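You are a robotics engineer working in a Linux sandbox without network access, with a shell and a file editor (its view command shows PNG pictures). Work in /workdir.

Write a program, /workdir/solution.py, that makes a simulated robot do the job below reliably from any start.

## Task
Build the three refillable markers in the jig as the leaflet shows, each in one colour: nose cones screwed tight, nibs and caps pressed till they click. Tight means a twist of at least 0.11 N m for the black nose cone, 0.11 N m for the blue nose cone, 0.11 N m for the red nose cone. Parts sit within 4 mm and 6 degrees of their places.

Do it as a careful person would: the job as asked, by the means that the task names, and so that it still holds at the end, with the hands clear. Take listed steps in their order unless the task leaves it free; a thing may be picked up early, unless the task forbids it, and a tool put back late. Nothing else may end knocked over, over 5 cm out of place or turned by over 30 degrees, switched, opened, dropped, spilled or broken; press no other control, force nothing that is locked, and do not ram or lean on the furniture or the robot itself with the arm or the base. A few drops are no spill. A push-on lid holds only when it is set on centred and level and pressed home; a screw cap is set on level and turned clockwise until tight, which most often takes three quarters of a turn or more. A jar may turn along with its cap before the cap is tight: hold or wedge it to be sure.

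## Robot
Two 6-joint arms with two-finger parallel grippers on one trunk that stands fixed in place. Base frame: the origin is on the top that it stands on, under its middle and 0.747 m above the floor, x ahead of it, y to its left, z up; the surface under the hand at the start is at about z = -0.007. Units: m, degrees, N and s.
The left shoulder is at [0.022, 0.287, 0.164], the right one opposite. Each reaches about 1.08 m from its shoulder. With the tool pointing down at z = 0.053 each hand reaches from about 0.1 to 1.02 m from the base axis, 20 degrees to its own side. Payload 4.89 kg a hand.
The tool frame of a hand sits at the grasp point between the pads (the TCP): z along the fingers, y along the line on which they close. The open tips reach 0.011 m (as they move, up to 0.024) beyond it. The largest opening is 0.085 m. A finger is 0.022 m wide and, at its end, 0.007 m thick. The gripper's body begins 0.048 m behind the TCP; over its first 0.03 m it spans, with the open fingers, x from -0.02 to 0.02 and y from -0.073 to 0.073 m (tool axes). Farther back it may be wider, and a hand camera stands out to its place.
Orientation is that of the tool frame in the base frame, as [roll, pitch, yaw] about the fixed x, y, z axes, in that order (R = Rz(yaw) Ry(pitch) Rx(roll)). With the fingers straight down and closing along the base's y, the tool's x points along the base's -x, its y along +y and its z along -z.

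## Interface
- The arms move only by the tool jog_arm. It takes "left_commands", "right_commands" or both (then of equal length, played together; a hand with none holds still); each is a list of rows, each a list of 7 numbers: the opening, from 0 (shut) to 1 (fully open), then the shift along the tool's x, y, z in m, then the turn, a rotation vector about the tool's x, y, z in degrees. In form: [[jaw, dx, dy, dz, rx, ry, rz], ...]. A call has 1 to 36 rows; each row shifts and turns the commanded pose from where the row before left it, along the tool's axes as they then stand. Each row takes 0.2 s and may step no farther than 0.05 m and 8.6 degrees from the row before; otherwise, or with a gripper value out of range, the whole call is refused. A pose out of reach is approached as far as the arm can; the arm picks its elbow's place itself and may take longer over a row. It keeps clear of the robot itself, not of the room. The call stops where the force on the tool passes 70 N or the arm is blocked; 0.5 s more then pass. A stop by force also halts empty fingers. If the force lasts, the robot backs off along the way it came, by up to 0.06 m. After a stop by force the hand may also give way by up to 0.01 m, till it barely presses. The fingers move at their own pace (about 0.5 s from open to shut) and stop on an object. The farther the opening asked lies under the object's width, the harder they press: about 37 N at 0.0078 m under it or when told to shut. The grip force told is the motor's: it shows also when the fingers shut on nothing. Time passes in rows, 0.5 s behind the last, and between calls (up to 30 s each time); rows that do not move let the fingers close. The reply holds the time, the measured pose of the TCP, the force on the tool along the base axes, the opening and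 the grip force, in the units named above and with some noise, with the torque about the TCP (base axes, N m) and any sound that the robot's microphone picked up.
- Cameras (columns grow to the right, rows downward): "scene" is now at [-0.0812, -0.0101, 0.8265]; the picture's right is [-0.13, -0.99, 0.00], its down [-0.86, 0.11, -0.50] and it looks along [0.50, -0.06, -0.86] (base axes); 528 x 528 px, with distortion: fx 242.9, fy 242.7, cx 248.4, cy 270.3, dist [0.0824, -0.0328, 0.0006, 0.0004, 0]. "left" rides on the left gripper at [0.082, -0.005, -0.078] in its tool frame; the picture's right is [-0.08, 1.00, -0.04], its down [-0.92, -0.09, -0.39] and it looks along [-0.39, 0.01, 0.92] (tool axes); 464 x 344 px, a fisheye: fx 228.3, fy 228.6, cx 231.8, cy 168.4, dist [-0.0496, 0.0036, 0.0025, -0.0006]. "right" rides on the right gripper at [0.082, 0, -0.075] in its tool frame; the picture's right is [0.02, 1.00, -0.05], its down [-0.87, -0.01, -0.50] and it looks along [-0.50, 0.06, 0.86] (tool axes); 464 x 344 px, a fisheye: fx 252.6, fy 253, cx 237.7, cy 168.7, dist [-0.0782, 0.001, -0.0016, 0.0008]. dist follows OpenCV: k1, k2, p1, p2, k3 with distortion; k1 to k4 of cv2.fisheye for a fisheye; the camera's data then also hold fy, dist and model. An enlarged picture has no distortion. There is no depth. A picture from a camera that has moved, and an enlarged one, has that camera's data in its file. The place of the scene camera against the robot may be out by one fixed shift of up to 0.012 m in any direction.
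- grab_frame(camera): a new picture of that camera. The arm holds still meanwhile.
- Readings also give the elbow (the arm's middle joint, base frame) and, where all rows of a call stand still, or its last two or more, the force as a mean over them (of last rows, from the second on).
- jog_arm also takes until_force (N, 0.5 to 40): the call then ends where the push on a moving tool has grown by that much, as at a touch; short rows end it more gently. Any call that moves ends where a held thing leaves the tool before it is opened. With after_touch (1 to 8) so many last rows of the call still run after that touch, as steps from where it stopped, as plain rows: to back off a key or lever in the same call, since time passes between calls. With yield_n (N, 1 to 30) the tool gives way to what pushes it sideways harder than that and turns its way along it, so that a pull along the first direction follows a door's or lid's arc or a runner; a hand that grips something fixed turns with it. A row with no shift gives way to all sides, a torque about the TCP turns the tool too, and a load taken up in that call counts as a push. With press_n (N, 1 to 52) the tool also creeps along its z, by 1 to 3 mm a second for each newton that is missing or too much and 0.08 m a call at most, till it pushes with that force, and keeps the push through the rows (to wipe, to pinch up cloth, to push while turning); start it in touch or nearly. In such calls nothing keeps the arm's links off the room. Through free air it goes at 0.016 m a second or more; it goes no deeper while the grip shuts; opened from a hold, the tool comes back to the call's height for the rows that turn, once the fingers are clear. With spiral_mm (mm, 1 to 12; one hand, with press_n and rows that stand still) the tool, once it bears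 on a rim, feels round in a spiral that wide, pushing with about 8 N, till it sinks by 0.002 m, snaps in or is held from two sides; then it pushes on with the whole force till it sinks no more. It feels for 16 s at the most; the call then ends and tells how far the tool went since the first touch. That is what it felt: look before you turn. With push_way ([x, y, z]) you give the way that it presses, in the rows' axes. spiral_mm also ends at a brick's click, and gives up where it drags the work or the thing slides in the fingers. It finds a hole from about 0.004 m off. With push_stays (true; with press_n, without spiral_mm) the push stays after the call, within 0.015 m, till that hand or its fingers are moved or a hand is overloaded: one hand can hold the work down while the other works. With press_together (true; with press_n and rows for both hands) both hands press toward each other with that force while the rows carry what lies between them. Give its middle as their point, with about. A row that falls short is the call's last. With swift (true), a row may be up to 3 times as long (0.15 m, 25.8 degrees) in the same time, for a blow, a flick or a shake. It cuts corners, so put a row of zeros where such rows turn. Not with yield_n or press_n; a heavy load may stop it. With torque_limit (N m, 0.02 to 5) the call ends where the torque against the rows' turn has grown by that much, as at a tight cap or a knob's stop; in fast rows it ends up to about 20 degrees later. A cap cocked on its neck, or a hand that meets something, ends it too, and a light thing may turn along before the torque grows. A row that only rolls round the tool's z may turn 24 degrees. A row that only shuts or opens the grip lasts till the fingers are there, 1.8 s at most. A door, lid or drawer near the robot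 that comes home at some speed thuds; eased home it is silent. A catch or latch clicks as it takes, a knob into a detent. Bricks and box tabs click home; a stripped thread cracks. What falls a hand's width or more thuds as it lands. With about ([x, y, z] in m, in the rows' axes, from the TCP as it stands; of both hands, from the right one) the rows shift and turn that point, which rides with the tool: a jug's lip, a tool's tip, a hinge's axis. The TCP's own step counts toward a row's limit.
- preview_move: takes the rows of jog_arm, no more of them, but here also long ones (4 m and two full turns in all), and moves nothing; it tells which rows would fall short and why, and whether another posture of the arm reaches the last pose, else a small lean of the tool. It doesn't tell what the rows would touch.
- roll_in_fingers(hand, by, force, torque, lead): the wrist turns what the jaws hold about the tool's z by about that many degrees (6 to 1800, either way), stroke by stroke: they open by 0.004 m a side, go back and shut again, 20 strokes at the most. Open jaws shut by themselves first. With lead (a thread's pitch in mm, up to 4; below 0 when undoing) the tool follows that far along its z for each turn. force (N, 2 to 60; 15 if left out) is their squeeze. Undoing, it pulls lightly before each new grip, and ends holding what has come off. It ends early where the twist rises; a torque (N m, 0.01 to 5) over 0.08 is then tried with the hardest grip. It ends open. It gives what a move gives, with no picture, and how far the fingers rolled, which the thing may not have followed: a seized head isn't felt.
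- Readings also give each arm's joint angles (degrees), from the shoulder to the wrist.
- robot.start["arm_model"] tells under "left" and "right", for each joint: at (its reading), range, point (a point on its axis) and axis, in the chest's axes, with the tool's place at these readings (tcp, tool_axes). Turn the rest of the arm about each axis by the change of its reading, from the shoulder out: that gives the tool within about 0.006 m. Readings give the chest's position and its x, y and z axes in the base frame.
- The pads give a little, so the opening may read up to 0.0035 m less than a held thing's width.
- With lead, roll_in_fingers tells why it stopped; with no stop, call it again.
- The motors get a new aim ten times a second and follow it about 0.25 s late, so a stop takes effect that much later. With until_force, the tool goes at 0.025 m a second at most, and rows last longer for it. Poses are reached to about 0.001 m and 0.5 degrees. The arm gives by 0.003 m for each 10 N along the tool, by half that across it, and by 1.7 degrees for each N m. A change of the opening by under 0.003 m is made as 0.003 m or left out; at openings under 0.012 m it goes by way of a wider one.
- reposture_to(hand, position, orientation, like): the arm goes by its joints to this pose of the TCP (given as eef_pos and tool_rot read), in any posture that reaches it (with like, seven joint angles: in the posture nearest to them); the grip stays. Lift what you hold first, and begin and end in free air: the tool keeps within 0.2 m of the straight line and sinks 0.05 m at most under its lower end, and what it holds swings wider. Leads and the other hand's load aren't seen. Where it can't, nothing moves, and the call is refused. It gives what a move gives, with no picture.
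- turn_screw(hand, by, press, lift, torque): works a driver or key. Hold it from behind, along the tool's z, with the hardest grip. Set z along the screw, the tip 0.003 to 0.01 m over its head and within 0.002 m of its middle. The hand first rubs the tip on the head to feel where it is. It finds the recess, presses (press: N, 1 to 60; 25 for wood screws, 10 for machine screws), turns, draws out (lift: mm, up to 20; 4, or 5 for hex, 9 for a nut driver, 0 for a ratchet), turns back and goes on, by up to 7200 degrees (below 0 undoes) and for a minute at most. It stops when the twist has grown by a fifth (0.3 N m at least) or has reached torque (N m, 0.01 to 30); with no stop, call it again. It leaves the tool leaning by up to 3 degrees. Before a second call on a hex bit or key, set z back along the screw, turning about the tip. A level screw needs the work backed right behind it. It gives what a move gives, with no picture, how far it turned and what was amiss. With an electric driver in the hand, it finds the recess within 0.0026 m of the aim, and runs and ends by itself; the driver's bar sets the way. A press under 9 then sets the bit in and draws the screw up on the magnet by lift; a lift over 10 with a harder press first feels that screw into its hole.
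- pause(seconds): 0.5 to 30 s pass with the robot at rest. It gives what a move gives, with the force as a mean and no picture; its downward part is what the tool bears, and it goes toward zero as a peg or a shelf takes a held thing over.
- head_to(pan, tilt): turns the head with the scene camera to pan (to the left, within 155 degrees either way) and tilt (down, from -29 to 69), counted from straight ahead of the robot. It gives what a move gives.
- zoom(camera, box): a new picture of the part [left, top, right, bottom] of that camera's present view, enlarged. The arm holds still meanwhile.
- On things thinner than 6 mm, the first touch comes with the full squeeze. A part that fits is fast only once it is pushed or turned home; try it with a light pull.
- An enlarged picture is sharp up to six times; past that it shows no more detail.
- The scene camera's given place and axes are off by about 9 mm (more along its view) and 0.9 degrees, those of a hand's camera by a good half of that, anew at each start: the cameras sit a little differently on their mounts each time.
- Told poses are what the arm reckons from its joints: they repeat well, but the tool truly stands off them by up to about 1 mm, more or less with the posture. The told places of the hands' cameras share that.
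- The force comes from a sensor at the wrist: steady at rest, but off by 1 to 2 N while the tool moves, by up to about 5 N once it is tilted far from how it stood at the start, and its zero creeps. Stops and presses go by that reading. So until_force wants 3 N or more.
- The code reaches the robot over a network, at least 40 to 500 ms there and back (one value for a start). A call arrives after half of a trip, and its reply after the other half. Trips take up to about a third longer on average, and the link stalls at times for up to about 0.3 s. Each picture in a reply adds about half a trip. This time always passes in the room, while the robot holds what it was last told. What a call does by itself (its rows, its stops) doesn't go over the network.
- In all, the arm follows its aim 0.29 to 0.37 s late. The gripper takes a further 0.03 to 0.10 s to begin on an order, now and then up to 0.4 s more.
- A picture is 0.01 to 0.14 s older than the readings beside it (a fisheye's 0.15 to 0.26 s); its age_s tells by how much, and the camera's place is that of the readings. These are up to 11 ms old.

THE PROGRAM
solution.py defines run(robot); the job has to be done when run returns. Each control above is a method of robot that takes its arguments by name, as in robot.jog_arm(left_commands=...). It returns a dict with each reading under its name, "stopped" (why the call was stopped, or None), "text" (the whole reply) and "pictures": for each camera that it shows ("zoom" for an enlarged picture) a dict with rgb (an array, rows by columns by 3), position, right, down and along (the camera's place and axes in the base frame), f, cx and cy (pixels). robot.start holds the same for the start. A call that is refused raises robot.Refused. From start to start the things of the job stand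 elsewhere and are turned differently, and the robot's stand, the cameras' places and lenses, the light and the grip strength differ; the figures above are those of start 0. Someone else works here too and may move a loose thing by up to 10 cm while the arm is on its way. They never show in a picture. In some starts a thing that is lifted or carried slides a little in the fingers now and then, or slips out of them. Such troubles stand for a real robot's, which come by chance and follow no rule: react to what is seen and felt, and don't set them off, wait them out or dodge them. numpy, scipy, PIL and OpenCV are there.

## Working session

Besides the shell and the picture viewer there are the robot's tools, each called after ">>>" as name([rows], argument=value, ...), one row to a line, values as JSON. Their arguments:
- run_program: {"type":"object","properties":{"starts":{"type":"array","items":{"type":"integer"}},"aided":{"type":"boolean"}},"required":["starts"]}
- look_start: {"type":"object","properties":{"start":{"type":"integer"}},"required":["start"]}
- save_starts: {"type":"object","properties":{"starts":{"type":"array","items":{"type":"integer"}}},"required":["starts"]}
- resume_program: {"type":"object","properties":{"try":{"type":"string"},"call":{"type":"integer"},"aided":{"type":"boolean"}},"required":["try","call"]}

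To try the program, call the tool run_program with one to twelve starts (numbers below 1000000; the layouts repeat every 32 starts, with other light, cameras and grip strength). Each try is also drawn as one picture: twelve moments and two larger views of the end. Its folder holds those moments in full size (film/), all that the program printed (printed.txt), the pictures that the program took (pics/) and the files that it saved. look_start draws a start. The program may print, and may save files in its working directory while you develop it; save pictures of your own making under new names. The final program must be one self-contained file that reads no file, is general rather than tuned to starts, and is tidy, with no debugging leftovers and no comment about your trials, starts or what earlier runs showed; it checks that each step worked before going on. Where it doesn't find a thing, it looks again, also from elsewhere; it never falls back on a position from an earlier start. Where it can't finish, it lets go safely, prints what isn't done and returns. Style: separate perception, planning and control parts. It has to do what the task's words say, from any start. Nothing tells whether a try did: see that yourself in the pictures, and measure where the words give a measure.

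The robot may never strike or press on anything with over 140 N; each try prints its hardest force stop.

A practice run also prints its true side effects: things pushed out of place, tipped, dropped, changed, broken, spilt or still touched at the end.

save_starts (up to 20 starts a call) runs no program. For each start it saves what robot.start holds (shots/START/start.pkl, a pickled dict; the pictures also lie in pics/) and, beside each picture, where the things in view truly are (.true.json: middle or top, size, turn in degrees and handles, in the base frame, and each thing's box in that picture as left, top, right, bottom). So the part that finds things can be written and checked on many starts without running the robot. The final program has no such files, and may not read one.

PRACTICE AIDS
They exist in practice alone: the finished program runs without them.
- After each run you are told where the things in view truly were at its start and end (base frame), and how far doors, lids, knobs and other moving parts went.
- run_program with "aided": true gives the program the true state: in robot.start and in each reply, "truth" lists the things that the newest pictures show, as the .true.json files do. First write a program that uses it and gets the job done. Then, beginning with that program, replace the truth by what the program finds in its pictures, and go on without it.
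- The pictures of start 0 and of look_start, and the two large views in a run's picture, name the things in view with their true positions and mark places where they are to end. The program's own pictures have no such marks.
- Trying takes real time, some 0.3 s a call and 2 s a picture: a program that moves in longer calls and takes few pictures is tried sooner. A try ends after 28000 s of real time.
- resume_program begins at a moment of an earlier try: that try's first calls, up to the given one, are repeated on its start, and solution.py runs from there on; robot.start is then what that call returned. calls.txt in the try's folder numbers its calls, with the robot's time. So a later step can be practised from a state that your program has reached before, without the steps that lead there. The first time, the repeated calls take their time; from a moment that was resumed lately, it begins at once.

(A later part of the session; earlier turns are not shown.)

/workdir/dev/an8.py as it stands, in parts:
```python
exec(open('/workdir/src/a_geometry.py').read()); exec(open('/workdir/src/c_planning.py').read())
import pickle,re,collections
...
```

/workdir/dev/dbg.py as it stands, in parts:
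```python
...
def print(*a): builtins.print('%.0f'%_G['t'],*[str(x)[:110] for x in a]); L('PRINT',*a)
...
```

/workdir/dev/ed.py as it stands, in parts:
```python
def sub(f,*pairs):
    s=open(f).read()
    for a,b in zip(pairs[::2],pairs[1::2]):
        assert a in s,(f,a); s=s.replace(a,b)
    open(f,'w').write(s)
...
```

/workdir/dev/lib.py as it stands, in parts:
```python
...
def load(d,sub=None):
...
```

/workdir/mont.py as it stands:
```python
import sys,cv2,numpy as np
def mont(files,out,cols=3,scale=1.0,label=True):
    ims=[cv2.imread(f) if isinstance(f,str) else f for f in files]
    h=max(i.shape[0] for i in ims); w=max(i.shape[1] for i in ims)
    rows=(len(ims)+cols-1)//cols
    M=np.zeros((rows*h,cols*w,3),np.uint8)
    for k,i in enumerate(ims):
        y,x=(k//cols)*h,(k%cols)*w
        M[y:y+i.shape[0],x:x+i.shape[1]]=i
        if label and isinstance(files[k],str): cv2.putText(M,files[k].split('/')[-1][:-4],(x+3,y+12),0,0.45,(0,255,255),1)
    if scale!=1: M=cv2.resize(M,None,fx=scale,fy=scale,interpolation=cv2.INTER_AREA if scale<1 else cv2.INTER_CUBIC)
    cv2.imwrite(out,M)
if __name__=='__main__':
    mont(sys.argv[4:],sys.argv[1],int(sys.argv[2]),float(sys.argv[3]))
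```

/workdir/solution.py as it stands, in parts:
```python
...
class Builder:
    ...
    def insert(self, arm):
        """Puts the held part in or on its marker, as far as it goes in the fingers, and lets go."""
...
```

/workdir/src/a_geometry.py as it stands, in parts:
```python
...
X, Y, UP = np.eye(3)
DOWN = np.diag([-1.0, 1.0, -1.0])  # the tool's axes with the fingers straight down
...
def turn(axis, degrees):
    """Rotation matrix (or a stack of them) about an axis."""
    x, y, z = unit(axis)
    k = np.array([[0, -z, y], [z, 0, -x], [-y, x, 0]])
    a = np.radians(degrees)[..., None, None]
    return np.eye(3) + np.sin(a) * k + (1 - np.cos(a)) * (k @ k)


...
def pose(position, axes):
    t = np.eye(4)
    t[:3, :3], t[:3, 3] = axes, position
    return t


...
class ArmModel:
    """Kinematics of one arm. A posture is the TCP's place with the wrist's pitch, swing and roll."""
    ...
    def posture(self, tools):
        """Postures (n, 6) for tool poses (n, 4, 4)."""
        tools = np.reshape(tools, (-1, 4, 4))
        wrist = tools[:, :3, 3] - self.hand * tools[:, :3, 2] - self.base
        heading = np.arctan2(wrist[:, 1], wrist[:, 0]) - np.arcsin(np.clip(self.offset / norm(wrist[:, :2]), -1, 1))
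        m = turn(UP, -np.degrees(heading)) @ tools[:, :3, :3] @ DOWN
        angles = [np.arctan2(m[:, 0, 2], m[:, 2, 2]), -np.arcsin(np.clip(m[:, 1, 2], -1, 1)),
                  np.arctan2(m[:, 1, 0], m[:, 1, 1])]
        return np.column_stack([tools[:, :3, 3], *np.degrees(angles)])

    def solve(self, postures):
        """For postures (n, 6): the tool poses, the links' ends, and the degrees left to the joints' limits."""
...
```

```bash
cd /workdir && cat src/b1_pictures.py src/b2_fit.py src/b3_search.py
```

```text
# ======================================================================================
# Perception
# ======================================================================================

def frame_of(data):
    axes = np.column_stack([data["right"], data["down"], data["along"]])
    return pose(data["position"], Rotation.from_matrix(axes).as_matrix())


@dataclass(eq=False)
class Picture:
    """An enlarged picture of what is near `focus`. `carrier` is the pose of the hand that carries the camera."""
    rgb: np.ndarray
    frame: np.ndarray
    f: float
    middle: np.ndarray
    focus: np.ndarray
    carrier: np.ndarray
    blockers: list

    @property
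    def place(self):
        return self.frame[:3, 3]

    def corrected(self, fix):
        """The picture with its camera moved by `fix`, a pose in the carrier's frame."""
        return replace(self, frame=self.carrier @ fix @ np.linalg.inv(self.carrier) @ self.frame)

    def project(self, points):
        p = (np.asarray(points) - self.place) @ self.frame[:3, :3]
        return self.middle + self.f * p[..., :2] / np.maximum(p[..., 2:], 1e-3)

    def ray(self, pixels):
        p = (np.asarray(pixels, float) - self.middle) / self.f
        return unit(np.concatenate([p, np.ones_like(p[..., :1])], -1) @ self.frame[:3, :3].T)

    def on_level(self, pixels, height):
        ray = self.ray(pixels)
        return self.place + ray * (height - self.place[2]) / np.minimum(ray[..., 2:], -1e-3)

    def pixel_size(self, point):
        return (point - self.place) @ self.frame[:3, 2] / self.f

    def sample(self, pixels):
        p = np.asarray(pixels, np.float32)
        p = p.reshape(-1, p.shape[-2], 2)
        colours = cv2.remap(self.rgb, p[..., 0], p[..., 1], cv2.INTER_LINEAR, borderMode=cv2.BORDER_REPLICATE)
        return colours.reshape(np.shape(pixels)[:-1] + (3,))

    def passes(self, solid, point, radius):
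        """Whether the solid may hide anything within a radius of a point."""
        return replace(solid, skin=solid.skin + radius).blocks(self.place, point[None])[0]

    def narrowed(self, point, radius):
        return replace(self, blockers=[solid for solid in self.blockers if self.passes(solid, point, radius)])

    def shows(self, points, solids=()):
        """Whether each point is in the picture, and hidden neither by the robot nor by the solids."""
        points = np.asarray(points)
        flat = points.reshape(-1, 3)
        pixels = self.project(flat)
        seen = ((pixels > 2) & (pixels < np.array(self.rgb.shape[1::-1]) - 3)).all(1)
        for solid in itertools.chain(self.blockers, solids):
            seen[seen] = ~solid.blocks(self.place, flat[seen])
        return seen.reshape(points.shape[:-1])


def tint(rgb, colour):
    """How much colours (..., 3) look like the given one; it falls by about 1 across a part's outline."""
    r, g, b = np.moveaxis(rgb + 8, -1, 0)
    if colour == "black":
        greenness = np.clip(np.log(g * g / (r * b)), -0.6, 0.6)  # a shadow on the board stays green
        return -np.log(np.maximum(np.maximum(r, g), b)) - 1.2 * greenness
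    if colour == "yellow":
        return 1.6 * (np.minimum(r, g) - b) / np.maximum(np.maximum(r, g), b)
    own, rest = (r, np.maximum(g, b)) if colour == "red" else (b, np.maximum(r, g))
    return 1.6 * (own - rest) / np.maximum(own, rest)


def disc(diameter):
    return cv2.getStructuringElement(cv2.MORPH_ELLIPSE, (int(diameter) | 1,) * 2)


@lru_cache(maxsize=12)
def colour_masks(picture):
    """For each colour of the markers, the pixels that have it."""
    size = picture.pixel_size(picture.focus)
    tints = {c: tint(picture.rgb, c) for c in ("blue", "red", "yellow")}
    green = picture.rgb[..., 1]
    small = cv2.resize(green, None, fx=size / 0.003, fy=size / 0.003, interpolation=cv2.INTER_AREA)
    ground = cv2.resize(ndimage.percentile_filter(small, 65, size=25), green.shape[::-1])
    masks = {"black": (green < 0.52 * ground) & (np.maximum.reduce(list(tints.values())) < 0.45),
             "blue": tints["blue"] > 0.55, "red": tints["red"] > 0.55}
    return {c: cv2.morphologyEx(m.astype(np.uint8), cv2.MORPH_OPEN, disc(0.002 / size)) for c, m in masks.items()}


def blobs(mask, least):
    """(middle, area, outline) of each patch of at least so many pixels."""
    for contour in cv2.findContours(mask, cv2.RETR_EXTERNAL, cv2.CHAIN_APPROX_NONE)[0]:
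        m = cv2.moments(contour)
        if m["m00"] >= max(least, 1):
            yield np.array([m["m10"], m["m01"]]) / m["m00"], m["m00"], contour[:, 0]


def hulls(part, picture):
    """The outline of each convex piece of a part, as points on the part and as pixels."""
    around = turn(part.axis, np.arange(0, 360, 10)) @ axes_about(part.axis)[:, 0]
    heights, radii = part.profile.T
    rings = part.at(heights)[:, None] + radii[:, None, None] * around
    for piece in CONVEX_PIECES.get(part.kind, [slice(None)]):
        points = rings[piece].reshape(-1, 3)
        pixels = picture.project(points)
        order = cv2.convexHull(pixels.astype(np.float32), returnPoints=False)[:, 0]
        yield points[order], pixels[order]


def outline(part, picture):
    """Points on a part's outline, their outward normals in the picture, and whether the part is coloured there."""
    pieces, found = list(hulls(part, picture)), []
    sides = [np.roll(pixels, -1, 0) - pixels for _, pixels in pieces]
    normals = [unit(side[:, ::-1] * [1, -1]) for side in sides]
    for i, (points, pixels) in enumerate(pieces):
        way = np.r_[0, np.cumsum(norm(sides[i]))]
        at = (np.arange(56) + 0.5) / 56 * way[-1]
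        k = np.clip(np.searchsorted(way, at) - 1, 0, len(points) - 1)
        share = (at - way[k]) / np.maximum(way[k + 1] - way[k], 1e-9)
        spread = points[k] + share[:, None] * (np.roll(points, -1, 0) - points)[k]
        outer = np.ones(len(k), bool)
        for j in set(range(len(pieces))) - {i}:
            outer &= np.sum((picture.project(spread)[:, None] - pieces[j][1]) * normals[j], -1).max(1) > 0.5
        found.append((spread[outer], normals[i][k][outer], np.full(outer.sum(), part.kind != "barrel" or i == 0)))
    return [np.concatenate(column) for column in zip(*found)]


def find_edges(part, picture, reach, solids):
    """Seeks the true edge near each visible outline point: the points, normals, offsets (pixels) and strengths."""
    points, normals, coloured = outline(part, picture)
    size = picture.pixel_size(part.centre)
    toward = unit(picture.place - part.centre) * 0.002
    outward = normals @ picture.frame[:3, :2].T * 0.001
    seen = picture.shows(np.stack([points + toward + outward, points + toward - outward]), solids).all(0)
    points, normals, coloured = points[seen], normals[seen], coloured[seen]
    if not seen.any():
        return points, normals, np.zeros(0), np.zeros(0)
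    reach = max(reach / size, 1.0)
    steps = np.arange(-np.ceil(2 * reach) - 3, np.ceil(2 * reach) + 3.1, 0.5)
    colours = picture.sample(picture.project(points)[:, None] + steps[:, None] * normals[:, None])
    inside = np.where(coloured[:, None], tint(colours, part.colour), np.log(colours.min(-1) + 8))
    fall = ndimage.gaussian_filter1d(inside[:, :-6] - inside[:, 6:], 1.0, axis=1)
    steps, rows = steps[3:-3], np.arange(len(points))
    peaks = (fall >= np.roll(fall, 1, 1)) & (fall >= np.roll(fall, -1, 1))
    merit = np.clip(fall, 0, 0.6) * peaks * np.exp(-0.5 * (steps / reach) ** 2)
    k = merit[:, 1:-1].argmax(1) + 1
    before, peak, after = fall[rows, k - 1], fall[rows, k], fall[rows, k + 1]
    offsets = steps[k] + 0.25 * np.clip((after - before) / np.maximum(2 * peak - before - after, 1e-6), -1, 1)
    return points, normals, offsets, np.clip((peak - 0.05) / 0.33, 0, 1) * peaks[rows, k]


def freedom(shift, degrees, axes=np.eye(3)):
    """How far a thing may be from where it is expected: along and about each of the axes."""
    return np.block([[axes * shift, np.zeros((3, 3))], [np.zeros((3, 3)), axes * np.radians(degrees)]])


@dataclass
class Fit:
    """`motion` takes the parts to where the pictures show them; `match` is the share of outline found there."""
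    motion: np.ndarray
    match: float
    count: int


def fit_outlines(parts, pictures, free, reach=0.003, solids=()):
    """Moves the parts, as one body, onto their edges in the pictures, trusting the last picture most."""
    about = np.mean([part.centre for part in parts], 0)
    span = max(norm(part.centre - about) + part.length / 2 + part.radius for part in parts)
    solids = [solid for solid in solids if any(picture.passes(solid, about, span + 0.01) for picture in pictures)]
    pictures = [picture.narrowed(about, span + 0.01) for picture in pictures]
    z = np.zeros(6 + 3 * len(pictures))  # the motion, then each picture's own shift and the swelling of its edges
    for width in [*np.geomspace(reach, 0.0005, 7), 0.0005, 0.0004]:
        motion = nudge(free @ z[:6], about)
        moved = [part.moved(motion) for part in parts]
        rows, misses, strengths, sizes = [], [], [], []
        for part in moved:
            hiding = [*solids, *solids_of(other for other in moved if other is not part)]
            for i, picture in enumerate(pictures):
                own = slice(6 + 3 * i, 9 + 3 * i)
                points, normals, offsets, strength = find_edges(part, picture, width, hiding)
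                size = picture.pixel_size(part.centre)
                slope = np.sum(normals * (picture.project(points) - picture.middle), 1) / picture.f
                across = np.column_stack([normals, -slope]) @ picture.frame[:3, :3].T
                across *= (size / picture.pixel_size(points))[:, None]
                row = np.zeros((len(points), len(z)))
                row[:, :6] = np.hstack([across, np.cross(points - apply(motion, about), across)]) @ free
                row[:, own] = np.column_stack([normals * (0.00005 if picture is pictures[-1] else 0.0002 + size),
                                               np.full(len(points), 0.00005 + 0.5 * size)])
                rows.append(row)
                misses.append(offsets * size - row[:, own] @ z[own])
                strengths.append(strength)
                sizes.append(np.full(len(points), size))
        rows, misses, strengths, sizes = (np.concatenate(v) for v in (rows, misses, strengths, sizes))
        if len(rows) < 12:
            return Fit(np.eye(4), 0.0, len(rows))
        step, noise = np.zeros(len(z)), 0.0001 + 0.6 * sizes
        for _ in range(3):
            weights = strengths / (noise ** 2 + width ** 2 / 4 + (misses - rows @ step) ** 2)
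            step = np.linalg.solve((rows.T * weights) @ rows + np.eye(len(z)), (rows.T * weights) @ misses - z)
        z += step
    match = np.mean(strengths * np.exp(-0.5 * ((misses - rows @ step) / (noise + 0.0001)) ** 2))
    return Fit(nudge(free @ z[:6], about), match, len(rows))


def find_dots(picture, level):
    """The jig's three colour dots, in a row, as seen at the given height; None if they don't show."""
    spots = []
    for colour, mask in colour_masks(picture).items():
        spots.append([])
        for middle, _, contour in blobs(mask, 12):
            dot = Part("dot", colour, 1.0, picture.on_level(middle, level), UP)
            radii = norm(picture.on_level(contour, level) - dot.foot)
            if 0.55 < radii.mean() / dot.radius < 1.25 and radii.std() < 0.2 * radii.mean():
                spots[-1].append(replace(dot, scale=radii.mean() / dot.radius))
    rows = [row for three in itertools.product(*spots) for row in itertools.permutations(three)
            if 0.78 < norm(row[2].foot - row[0].foot) / (2 * Jig.PITCH) < 1.2]
    bend = lambda row: norm(row[0].foot + row[2].foot - 2 * row[1].foot)
    if not rows or min(map(bend, rows)) > 0.008:
        return None
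    free = freedom((0.003, 0.003, 0), 0)
    return [dot.moved(fit_outlines([dot], [picture], free, 0.0015).motion) for dot in min(rows, key=bend)]


def sighting(picture, dots, fix):
    return picture.corrected(np.linalg.inv(fix)), {dot.colour: picture.project(dot.foot) for dot in dots}


def calibrate(sightings, jig, doubt, camera_place):
    """From sightings of the dots, (uncorrected picture, {colour: pixel}), finds the camera's fix and the jig.

    `doubt` is how far the given jig may be off. The arm's own error in each posture is solved for as well.
    """
    def unpack(z):
        fix = nudge(z[:6] * np.repeat([0.007, 0.012], 3), camera_place)
        motion = nudge(np.r_[z[6:9], 0, 0, 3 * z[9]] * doubt, jig.frame[:3, 3])
        return fix, replace(jig.moved(motion), scale=jig.scale + 3 * doubt * z[10])

    def misses(z):
        fix, moved = unpack(z)
        found = [z]
        for (picture, pixels), slip in zip(sightings, 0.0003 * z[11:].reshape(-1, 3)):
            picture = picture.corrected(fix)
            found += [(picture.project(dot.foot + slip) - pixels[dot.colour]) / 0.2 for dot in moved.dots]
        return np.concatenate(found)

    z = least_squares(misses, np.zeros(11 + 3 * len(sightings)), method="lm").x
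    return unpack(z)


def find_leaflet(picture, board):
    """The frame of the leaflet, which stands behind the board, from its printed grid; None if it doesn't show."""
    green = np.log(picture.rgb[..., 1] + 8)
    lines = np.clip(cv2.morphologyEx(green, cv2.MORPH_BLACKHAT, disc(5)) / 0.05 - 0.3, 0, 1)
    lines = cv2.GaussianBlur(lines, (0, 0), 1.0) - cv2.GaussianBlur(lines, (0, 0), 4.0)
    pixels = np.moveaxis(np.mgrid[:len(green), :len(green.T)][::-1], 0, -1)[::4, ::4]
    clear = picture.shows(picture.place + picture.ray(pixels) * norm(board.frame[:3, 3] - picture.place))
    clear = cv2.resize(clear.astype(np.float32), green.shape[::-1])
    clues = replace(picture, rgb=np.dstack([lines * clear, clear, clear]))
    grid = [(0, y, z) for y in np.arange(-2, 3) * 0.101 for z in np.linspace(0.012, 0.266, 16)]
    grid += [(0, y, z) for y in np.linspace(-0.195, 0.195, 24) for z in (0.007, 0.139, 0.271)]
    grid = apply(LEAFLET_FACE, grid)
    best = (0.0, board.frame @ pose((0.255, 0.2, board.table - board.frame[2, 3]), np.eye(3)))
    for span, step, turns in (((0.06, 0.13), 0.002, np.arange(-7, 8.0)), ((0.003, 0.003), 0.0005, (-0.5, 0, 0.5))):
        shifts = np.mgrid[-span[0]:span[0]:step, -span[1]:span[1]:step, 0:1].reshape(3, -1).T @ board.frame[:3, :3].T
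        for frame in [best[1] @ pose((0, 0, 0), turn(UP, degrees)) for degrees in turns]:
            found, seen, _ = clues.sample(picture.project(apply(frame, grid) + shifts[:, None])).mean(1).T
            scores = found / np.maximum(seen, 0.6)
            best = max(best, (scores.max(), shifted(frame, shifts[scores.argmax()])), key=lambda b: b[0])
    return best[1] if best[0] > 0.16 else None


def find_cloths(pictures, board):
    """Yellow cloth on the table, as a few discs that cover it."""
    step = 0.004
    ground = apply(board.frame, np.moveaxis(np.mgrid[-0.35:0.38:step, -0.72:0.5:step, 0:1], 0, -1)[:, :, 0])
    votes = np.zeros(ground.shape[:2])
    for picture in pictures:
        votes += picture.shows(ground, board.racks()) * np.sign(tint(picture.sample(picture.project(ground)), "yellow") - 0.6)
    cloth = cv2.morphologyEx((votes > 0).astype(np.uint8), cv2.MORPH_CLOSE, disc(5))
    depth, solids = ndimage.distance_transform_edt(cloth) * step, []
    while depth.max() > 0.012 and len(solids) < 10:
        middle, radius = ground[np.unravel_index(depth.argmax(), depth.shape)], depth.max()
        solids.append(cylinder("cloth", middle - UP * 0.01, middle + UP * min(0.055, 0.008 + radius), radius))
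        depth[norm(ground - middle) + depth < radius + 0.02] = 0
    return solids


def attitudes(kind, colour, scale, place):
    """The ways in which a loose part may rest on the ground at a place."""
    part = Part(kind, colour, scale, place, UP)
    rests = [(part.radius, direction(heading)) for heading in range(0, 180 if kind == "cartridge" else 360, 12)]
    if kind in ("cone", "cap"):
        rests += [(part.length / 2, UP), (part.length / 2, -UP)]
    return [part.placed(place + UP * height, axis) for height, axis in rests]


def resting_freedom(part, shift=0.003):
    """A resting part may slide and turn, but hardly sink or tip."""
    if abs(part.axis[2]) > 0.9:
        return freedom((shift, shift, 0.0004), (1, 1, 0))
    return freedom((shift, shift, 0.0004), (0, 0.3, 10), turn(UP, heading_of(part.axis)))


def flipped(part):
    return part.placed(part.centre, -part.axis)


def slide_onto(part, clues, pixels, middle):
    """Slides a part over the ground to the pixel at which its outline meets the most edges: (score, part)."""
    anchor = part.at(part.length / (4 if part.kind == "barrel" else 2))
    part = replace(part, foot=part.foot + clues.on_level(middle, anchor[2]) - anchor)
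    points, normals, coloured = outline(part, clues)
    rim = clues.project(points[coloured]) - middle
    scores = (np.sum(clues.sample(pixels[:, None] + rim)[..., :2] * normals[coloured], -1).mean(1)
              + 0.5 * clues.sample(pixels[:, None] + 0.7 * rim)[..., 2].mean(1))
    start, end = clues.on_level([middle, pixels[scores.argmax()]], anchor[2])
    return scores.max(), replace(part, foot=part.foot + end - start)


def search(picture, kinds, colour, board, solids, within=None):
    """All places where the picture seems to show a loose part of these kinds: (score, part), best first."""
    level = board.frame[2, 3] + 0.008
    size = picture.pixel_size(picture.focus)
    mask = cv2.morphologyEx(colour_masks(picture)[colour], cv2.MORPH_CLOSE, disc(0.007 / size))
    fall = -np.stack(np.gradient(cv2.GaussianBlur(tint(picture.rgb, colour), (0, 0), 0.0007 / size))[::-1], -1)
    fall /= (norm(fall) + 80 * size)[..., None]
    clues = replace(picture, rgb=np.dstack([fall, mask]).astype(np.float32))
    every, found = max(1, int(0.0013 / size)), []
    for kind in kinds:
        window, share = {"nib": (0.006, 0.85), "cartridge": (0.01, 0.7)}.get(kind, (0.022, 0.5))
        labels, count = ndimage.label(ndimage.uniform_filter(mask.astype(float), int(window / size) | 1) > share)
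        for label in range(1, count + 1):
            pixels = np.argwhere(labels[::every, ::every] == label)[:, ::-1] * every
            places = picture.on_level(pixels, level)
            pixels = pixels[picture.shows(places, solids) & (within is None or within.distance(places) < 0)]
            if not len(pixels):
                continue
            pixels, middle = pixels[::1 + len(pixels) // 900], np.median(pixels, 0)
            for ground in board.levels_near(picture.on_level(middle, level)):
                shapes = attitudes(kind, colour, board.scale, np.r_[picture.on_level(middle, level)[:2], ground])
                guesses = sorted((slide_onto(part, clues, pixels, middle) for part in shapes), key=lambda g: -g[0])
                guesses = [part for score, part in guesses[:3] if score > 0.65]
                found += [assess(part, [picture], resting_freedom(part), solids, 0.0015)
                          for part in guesses + [flipped(part) for part in guesses[:1]]]
    return sorted(found, key=lambda f: -f[0])


def overlap(a, b):
    cores = [part.at(np.linspace(0.2, 0.8, 7) * part.length) for part in (a, b)]
    return norm(cores[0][:, None] - cores[1]).min() < 0.7 * (a.radius + b.radius)


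def best_set(found, least=0.45):
    """Of scored guesses, one part of each kind at most, such that none overlap and the sum is the highest."""
    choices = {}
    for score, part in sorted(found, key=lambda f: -f[0]):
        rivals = choices.setdefault(part.kind, [])
        if score > least and len(rivals) < 4 and not any(overlap(part, other) for _, other in rivals):
            rivals.append((score * (0.5 if part.kind == "nib" else 1), part))
    sets = ([c for c in chosen if c] for chosen in itertools.product(*(c + [None] for c in choices.values())))
    apart = (s for s in sets if not any(overlap(a[1], b[1]) for a, b in itertools.combinations(s, 2)))
    return [part for _, part in max(apart, key=lambda s: sum(score for score, _ in s))]


def racked(kind, colour, board):
    """The ways in which a barrel may lie in the cradles, or a cartridge stand in the rack."""
    part = Part(kind, colour, board.scale, UP, UP)
    if kind == "cartridge":
        return [replace(part, foot=board.point(board.RACK_X, y, board.RACK_FLOOR)) for y in board.SLOTS]
    return [part.placed(board.point(board.CRADLE_X, y, board.CRADLE_Z), way * board.frame[:3, 0])
            for y in board.SLOTS for way in (1, -1) if kind == "barrel"]


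def filled(part, picture, solids):
    """The share of the part's coloured face that has its colour in the picture."""
    points, _, coloured = outline(part, picture)
    face = np.linspace(points[coloured].mean(0), points[coloured], 7)[2:-1].reshape(-1, 3)
    face = face[picture.shows(face + unit(picture.place - part.centre) * 0.002, solids)]
    columns, rows = np.rint(picture.project(face)).astype(int).T
    return colour_masks(picture)[part.colour][rows, columns].sum() / max(len(face), 40)


def assess(part, pictures, free, solids, reach=0.002):
    """Fits a guess to the pictures: (score, part)."""
    fit = fit_outlines([part], pictures, free, reach, solids)
    part = part.moved(fit.motion)
    colour = np.mean([filled(part, picture, solids) for picture in pictures])
    return fit.match * min(1, 0.45 + fit.count / (85 * len(pictures)), 0.3 + colour), part


def locate(part, pictures, board, solids):
    """Where close pictures show a loose part that is expected about here: (score, part)."""
    near = cylinder("", part.centre - UP, part.centre + UP, 0.015 + part.length / 2)
    guesses = [part, flipped(part)]
    for picture in pictures:
        guesses += [guess for _, guess in search(picture, [part.kind], part.colour, board, solids, near)[:2]]
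    score, best = max((assess(guess, pictures, resting_freedom(guess), solids, 0.003) for guess in guesses),
                      key=lambda found: found[0])
    propped = [assess(guess, pictures, freedom(0.004, 10), solids, 0.004) for guess in (best, flipped(best))]
    score, best = max([(score, best)] + [(score - 0.12, guess) for score, guess in propped], key=lambda found: found[0])
    return score, flipped(best) if best.kind == "cartridge" and best.axis[2] < 0 else best


def right_way_round(cap, picture):
    """The cap with its foot at the open end; the bore looks much darker than the rim around it."""
    top_shows = cap.axis @ (picture.place - cap.centre) > 0
    around = turn(cap.axis, np.arange(0, 360, 10)) @ axes_about(cap.axis)[:, 0] * cap.radius
    rings = (cap.top if top_shows else cap.foot) + np.multiply.outer([0.2, 0.4, 0.6, 0.87], around)
    light = np.log(picture.sample(picture.project(rings)).min(-1) + 4)
    hollow = np.median(light[3]) - np.percentile(light[:3], 30) > 0.38
    return flipped(cap) if hollow == top_shows else cap


def fit_held(part, picture, tool, solids):
    """How a part sits between the fingers, along which it may have slid: (match, part)."""
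    firm, slid = (fit_outlines([part], [picture], freedom((shift, 0.0003, shift), (0.3, tip, 0.3), tool[:3, :3]), reach, solids)
                  for shift, tip, reach in ((0.0003, 0.3, 0.001), (0.004, 6, 0.005)))
    fit = slid if slid.match > firm.match + 0.08 else firm
    return fit.match, part.moved(fit.motion)
```

```bash
cd /workdir && cat dev/mock.py dev/lib.py dev/ed.py last.sh; ls; ls runs | tail -5
```

```text
# kinematic stand-in for the robot: only for finding coding errors
import sys,os,pickle,json,glob
S=int(sys.argv[1]); TR=float(sys.argv[2]) if len(sys.argv)>2 else 0
os.makedirs(f'/tmp/w{S}',exist_ok=True); os.chdir(f'/tmp/w{S}'); open('log.txt','w')
exec(compile(open('/workdir/solution.py').read(),'/workdir/solution.py','exec'))
rng=np.random.default_rng(S+int(sys.argv[3]) if len(sys.argv)>3 else S)
class Mock:
    class Refused(Exception): pass
    def __init__(s):
        s.start=pickle.load(open(f'/workdir/shots/{S}/start.pkl','rb')); W=pickle.load(open('/workdir/dev/worlds.pkl','rb'))[S]
        s.jig=Jig(**W['jig']); s.B=Board(s.jig.frame,s.jig.scale); s.P={p.name:p for p in (Part(*x) for x in W['parts'])}; s.LF=W['LF']
        s.T={h:pose(s.start[h+'_eef_pos'],Rotation.from_euler('xyz',s.start[h+'_tool_rot'],degrees=True).as_matrix()) for h in HANDS}
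        s.M={h:np.linalg.inv(s.T[h])@frame_of(s.start['pictures'][h]) for h in HANDS}; s.w={h:0.085 for h in HANDS}; s.held={h:None for h in HANDS}; s.t=0; s.neck=None; s.home=set()
    def rd(s,stopped=None,heard=None):
        r=dict(stopped=stopped,time_s=round(s.t,1),text=stopped or '',pictures={})
        if heard: r['heard']=heard
        for h in HANDS: r.update({h+'_eef_pos':s.T[h][:3,3].round(4).tolist(),h+'_tool_rot':Rotation.from_matrix(s.T[h][:3,:3]).as_euler('xyz',degrees=True).round(1).tolist(),h+'_ft_force':[0,0,0],h+'_ft_torque':[0,0,0],h+'_gripper_width':round(s.w[h],4),h+'_finger_force':37 if s.held[h] else 0,h+'_joint angles':[0]*7})
        return r
    def head_to(s,**k): return s.rd()
    def pause(s,**k): return s.rd()
    def grab_frame(s,camera): return dict(pictures=s.start['pictures'])
    def z(s,p,h): return s.jig.floor(p.colour)[2]+h*p.scale/1000
    def on(s,p): return norm((p.foot-s.jig.floor(p.colour))[:2])<0.003 and p.lean<8
    def ground(s,p,c):
        for _ in range(200):
            x=c+rng.normal(0,0.06,3); q=p.placed(np.r_[x[:2],s.B.levels_near(x)[0]+p.radius],direction(rng.uniform(0,360)))
            if abs(s.B.beyond_edge(x))>p.length/2+.01 and gap_to(s.B.racks()+s.jig.solids()+leaflet_solids(s.LF)+POST+solids_of(o for o in s.P.values() if o.name!=p.name),q.surface())>0.003: return q
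        return q
    def jog_arm(s,**k):
        h='left' if 'left_commands' in k else 'right'; rows=k[h+'_commands']; assert 1<=len(rows)<=36; s.t+=0.9; json.dumps(k); F=k.get('until_force',0)+(k.get('press_n',0)>50)*52; assert k.get('until_force',0)<=40
        for r in rows:
            assert 0<=r[0]<=1 and norm(np.array(r[1:4]))<=0.05 and norm(np.array(r[4:]))<=(24 if not any(r[1:6]) else 8.6),r
            s.t+=0.2; T=s.T[h]=s.T[h]@pose(r[1:4],turn_by(np.radians(r[4:]))); w=r[0]*0.085; tip=apply(T,(0,0,0.018)); H=s.held[h]
            if s.neck:
                if w>s.w[h]: s.neck=None
                else:
                    p=s.P[s.neck]; d=min(r[6]/360*0.002,p.foot[2]-s.z(p,90.2)); s.P[p.name]=p.moved(pose(-UP*d,np.eye(3))); s.T[h]=shifted(T,-UP*d)
                    if r[6]>0 and d<1e-6: return s.rd('the torque grew')
                    continue
            if H and w>s.w[h]:
                p=s.P[H.name]; s.held[h]=H=None
                if s.on(p): s.P[p.name]=replace(p,axis=UP,foot=np.r_[s.jig.floor(p.colour)[:2],s.z(p,0) if p.kind=='barrel' else p.foot[2]])
            if not H:
                was,s.w[h]=s.w[h],w
                for p in s.P.values():
                    if gap_to(p.solids(),tip[None])<0.002:
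                        W=p.length if abs(p.axis@T[:3,1])>0.7 else 2*p.radius
                        if p.kind=='cone' and s.on(p) and tip[2]>p.at(0.027)[2]:
                            if w<0.02<was: s.neck=p.name; s.w[h]=0.02
                        elif w<W<=was+1e-4: s.held[h]=p.moved(np.linalg.inv(T)); s.w[h]=W
                    if w<0.002 and s.on(p) and norm((tip-p.top)[:2])<0.008 and (F or k.get('press_n')):
                        d=p.top[2]-(T[2,3]-tip_reach(0))
                        if d>0:
                            m=min(d,p.foot[2]-s.z(p,STEPS[p.kind].seat)) if F>(30 if p.kind=='cap' else 10) else 0; s.P[p.name]=p.moved(pose(-UP*m,np.eye(3)))
                            if m<d: s.T[h]=shifted(T,UP*(d-m)); return s.rd('force changed','snap' if p.kind!='cartridge' and s.P[p.name].foot[2]<s.z(p,STEPS[p.kind].seat)+1e-5 else None)
                    if w>0.01 and not s.on(p) and p.kind not in('barrel','cartridge') and 0.04<norm(tip-p.centre)<0.2 and rng.random()<TR/10: builtins.print('MOVED',p.name); s.P[p.name]=s.ground(p,p.centre)
            else:
                p=s.P[H.name]=H.moved(T)
                if F and s.on(p):
                    d=s.z(p,dict(barrel=0,cartridge=93 if F<10 else 5.2,cone=97,nib=118,cap=119)[p.kind])-p.foot[2]
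                    if d>0: s.T[h]=shifted(T,UP*d); s.P[p.name]=H.moved(s.T[h]); return s.rd('force changed')
                if len(k)==1 and norm(np.array(r[1:4]))>0.005:
                    if rng.random()<TR: builtins.print('DROP',p.name); s.held[h]=None; s.w[h]=w; s.P[p.name]=s.ground(p,p.centre); return s.rd('the held thing left the tool')
                    if rng.random()<TR*2: builtins.print('SLIDE',p.name); s.held[h]=H.moved(nudge(rng.normal(0,1,6)*[.002,0,.002,0,.05,0],np.array([0,0,.018])))
        return s.rd()
    def zoom(s,camera,box):
        c=s.start['pictures'][camera]; Fm=frame_of(c) if camera=='scene' else s.T[camera]@s.M[camera]; b=np.array(box,float); u=((b[:2]+b[2:])/2-[c['cx'],c['cy']])/c['f']; s.t+=0.5
        a=norm(u) if c['model']=='fisheye' else np.arctan(norm(u)); Fm=Fm@pose((0,0,0),turn_onto(UP,np.r_[unit(u)*np.sin(a),np.cos(a)])); N=464; f=N/2/np.tan((b[2]-b[0])/2/c['f'])
        im=np.zeros((2*N,2*N,3),np.uint8); im[:]=(105,125,118); p=Picture(im,Fm,2*f,np.array([N-.5]*2),None,None,[])
        fill=lambda px,col:cv2.fillConvexPoly(im,cv2.convexHull((np.clip(px,-2e4,2e4)*16).astype(np.int32)),col,8,4)
        C=dict(black=(30,30,32),blue=(30,45,140),red=(150,40,35)); front=lambda x:(x-p.place)@Fm[:3,2]>0.05
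        for e in [((0,y,.007),(0,y,.271)) for y in np.arange(-2,3)*.101]+[((0,-.2,z),(0,.2,z)) for z in(.007,.139,.271)]:
            if camera=='scene': cv2.polylines(im,[p.project(apply(s.LF@LEAFLET_FACE,e)).astype(np.int32)],False,(80,95,90),3)
        for q in sorted([*s.P.values(),*s.jig.dots],key=lambda q:(q.kind!='dot',s.on(q) and list(STEPS).index(q.kind),-norm(q.centre-p.place))):
            if not(front(q.foot) and front(q.top)): continue
            if q.kind=='cartridge' and s.on(q) and q.foot[2]<s.z(q,100): fill(p.project(np.maximum(q.surface(),[-9,-9,s.z(q,100)])),C[q.colour]); continue
            for i,(_,px) in enumerate(hulls(q,p)): fill(px,(200,200,205) if q.kind=='barrel' and i else C[q.colour])
            if q.kind=='cap' and q.axis@(p.place-q.foot)<0: fill(p.project(q.foot+0.78*(q.surface()[:12]-q.foot)),tuple(int(x*.3) for x in C[q.colour]))
        rgb=np.clip(cv2.resize(im,(N,N),interpolation=cv2.INTER_AREA)+rng.normal(0,1.5,(N,N,3)),0,255).astype(np.uint8)
        return dict(truth=[dict(name=q.colour+' '+_KN[q.kind],centre=q.centre,tilt=round(q.lean)) for q in s.P.values()],pictures=dict(zoom=dict(rgb=rgb,position=Fm[:3,3],right=Fm[:3,0],down=Fm[:3,1],along=Fm[:3,2],f=f,cx=N/2-.5,cy=N/2-.5)))
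m=Mock(); run(m); builtins.print('on markers',sum(m.on(p) for p in m.P.values()),'t',round(m.t))
import glob,sys,pickle,json,time,os
sys.path.insert(0,'/workdir')
for _f in sorted(glob.glob('/workdir/src/*.py')): exec(compile(open(_f).read(),_f,'exec'))
from mont import mont
np.set_printoptions(precision=4,suppress=True,linewidth=200)
def pic_of(l,blockers=None):
    d=l['pic']; car={'scene':np.eye(4),'left':l['L'],'right':l['R']}[l['cam']]
    bl=blockers if blockers is not None else ([] if l['cam']=='scene' else [x for x in hand_solids(car,l.get('w',0.085)) if x.name!='camera'])
    return Picture(cv2.GaussianBlur(d['rgb'].astype(np.float32),(0,0),0.7),frame_of(d),d['f'],np.array([d['cx'],d['cy']]),l['aim'],car,bl)
def bgr(p,g=0.7): return (255*(np.clip(p.rgb[:,:,::-1],0,255)/255)**g).astype(np.uint8).copy()
def draw(im,p,part,col=(0,255,0),solids=()):
    pts=outline(part,p)[0]; ok=p.shows(pts+unit(p.place-part.centre)*0.002,solids)
    for u,o in zip(p.project(pts),ok): cv2.circle(im,tuple(int(round(x*16)) for x in np.clip(u,-1e4,1e4)),12,col if o else (255,0,255),-1,cv2.LINE_AA,4)
    return im
KN={'barrel':'barrel','cartridge':'ink cartridge','cone':'nose cone','nib':'felt nib','cap':'broad cap'}
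def load(d,sub=None):
    D=pickle.load(open(d+'/log.pkl','rb')); L=D['log']; o=dict(name=d,log=L,start=D['start'],truth={},jigs={},fix={},sg={})
    for l in L: o['truth'].update(l['truth'])
    dots=find_dots(pic_of(L[0]),0.04); j0=Jig.under([x.foot for x in dots],[x.colour for x in dots]); o['j0']=j0
    for h in HANDS:
        S=[]
        for l in L:
            if l['tag']=='jig' and l['cam']==h:
                p=pic_of(l); x=find_dots(p,0.04); S.append((p,{y.colour:p.project(y.foot) for y in x}) if x else None)
        o['sg'][h]=S; o['fix'][h],o['jigs'][h]=calibrate([s for s in S if s],j0,0.02,np.array([0.08,0,-0.077]))
    o['jig']=o['jigs']['right']; p=pic_of(L[0])
    o['fix']['scene']=calibrate([(p,{y.colour:p.project(y.foot) for y in dots})],o['jig'],1e-5,p.place)[0]
    for l in L: l['p']=pic_of(l).corrected(o['fix'][l['cam']])
    return o
RUNS=sorted(glob.glob('/workdir/runs/02[78]_*'),key=lambda x:int(x.split('start')[1]))
def ortho(p,F,xr,yr,res,grid=0.01,g=0.7):
    xs=np.arange(xr[0],xr[1],res); ys=np.arange(yr[0],yr[1],res)
    P=F[:3,3]+xs[None,:,None]*F[:3,0]+ys[:,None,None]*F[:3,1]; u=p.project(P)
    im=(255*(p.sample(u)[:,:,::-1]/255)**g).astype(np.uint8).copy(); im[(u<0).any(-1)|(u>p.rgb.shape[0]).any(-1)]=0
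    if grid:
        ov=im.copy()
        for ax,r in enumerate((xr,yr)):
            for k in np.arange(np.ceil(r[0]/grid),r[1]/grid):
                c=int(round((k*grid-r[0])/res)); a,b=((c,0),(c,9999)) if ax==0 else ((0,c),(9999,c))
                cv2.line(ov,a,b,(0,255,255) if k%5==0 else (0,160,0),1)
                if k%5==0:
                    for q in (im,ov): cv2.putText(q,'%d'%round(k*grid*1000),(c+2,10) if ax==0 else (2,c-2),0,0.4,(0,255,255))
        im=cv2.addWeighted(im,0.75,ov,0.25,0)
    return im
def wire(im,p,s,col=(0,255,0)):
    C=np.array(list(itertools.product((-1,1),repeat=3))); P=s.centre+(C*s.half)@s.axes.T
    for i in range(8):
        for j in range(i):
            if np.abs(C[i]-C[j]).sum()==2:
                Q=np.linspace(P[i],P[j],20); Q=Q[(Q-p.place)@p.frame[:3,2]>0.03]
                if len(Q)>1: cv2.polylines(im,[(np.clip(p.project(Q),-1e4,1e4)*16).astype(np.int32)],False,col,1,cv2.LINE_AA,4)
    return im
def world(o):
    j=o['jig']; B=o['board']=Board(j.frame,j.scale); s=o['start']; lf=o['truth']['refillable marker leaflet']
    o['LF']=pose([*lf['centre'][:2],lf['foot_top_z'][0]],turn(UP,lf['yaw']+90))
    A={h:ArmModel(s['arm_model'][h],np.array(s['chest position'])) for h in HANDS}; o['arms']=A
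    o['solids']=j.solids()+B.racks()+leaflet_solids(o['LF'])+POST+sum((a.foot_solids() for a in A.values()),[])
    for l in o['log']:
        bl=[]
        for h,T in (('left',l['L']),('right',l['R'])): bl+=A[h].link_solids(T)+[x for x in hand_solids(T,l.get('w',0.085)) if x.name!='camera' or h!=l['cam']]
        l['p'].blockers=bl
    return o
def sub(f,*pairs):
    s=open(f).read()
    for a,b in zip(pairs[::2],pairs[1::2]):
        assert a in s,(f,a); s=s.replace(a,b)
    open(f,'w').write(s)
def cut(f,a,b,new):
    s=open(f).read(); i=s.index(a); j=s.index(b,i+1) if b else len(s); open(f,'w').write(s[:i]+new+s[j:])
#!/bin/bash
# prints the last try and makes a montage of its pictures
R=$(ls -d runs/* | sort | tail -1); echo $R; cut -c1-${W:-420} $R/printed.txt; tail -1 $R/calls.txt
F=$(ls $R/pics/*.png | grep -v '/000_'); [ -n "$F" ] && python3 mont.py v/a.png ${1:-4} ${2:-0.8} $F
dev
last.sh
mont.py
pics
runs
shots
solution.py
src
start0
truth_tab.py
v
028_start6
029_start0
029_start2
029_start27
029_start5
```

```bash
cd /workdir && export OMP_NUM_THREADS=1 && cat > /tmp/t6.py <<'E'
exec(open('/workdir/dev/lib.py').read())
s=pickle.load(open('shots/27/start.pkl','rb'))
A=ArmModel(s['arm_model']['right'],np.array(s['chest position']))
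R=Rotation.random(20000,random_state=1).as_matrix(); R=R[R[:,2,2]<-0.3]
for p in ([0.2506,-0.4543,0.0579],[0.3,-0.3,0.05],[0.2,-0.2,0.05]):
    T=np.array([pose(p,r) for r in R]); t,e,sl=A.solve(A.posture(T))
    err=np.abs(t-T).max((1,2)); print((sl>0).sum(),((sl>0)&(err>1e-3)).sum())
E
python3 /tmp/t6.py
python3 - <<'E'
import sys; sys.path.insert(0,'dev')
from ed import *
sub('src/a_geometry.py','''        m = turn(UP, -np.degrees(heading)) @ tools[:, :3, :3] @ DOWN
        angles = [np.arctan2(m[:, 0, 2], m[:, 2, 2]), -np.arcsin(np.clip(m[:, 1, 2], -1, 1)),
                  np.arctan2(m[:, 1, 0], m[:, 1, 1])]
''','''        back = turn(UP, -np.degrees(heading))
        m = back @ tools[:, :3, :3] @ DOWN
        ahead = np.sum(back[:, 0] * (tools[:, :3, 3] - self.base), 1) > 0  # else the swing counts as out of range
        swing = np.where(ahead, -np.arcsin(np.clip(m[:, 1, 2], -1, 1)), np.pi / 2)
        angles = [np.arctan2(m[:, 0, 2], m[:, 2, 2]), swing, np.arctan2(m[:, 1, 0], m[:, 1, 1])]
''')
E
python3 /tmp/t6.py; cat src/*.py dev/dbg.py > solution.py
```

```text
3828 701
4134 265
4027 299
3127 0
3869 0
3728 0
```

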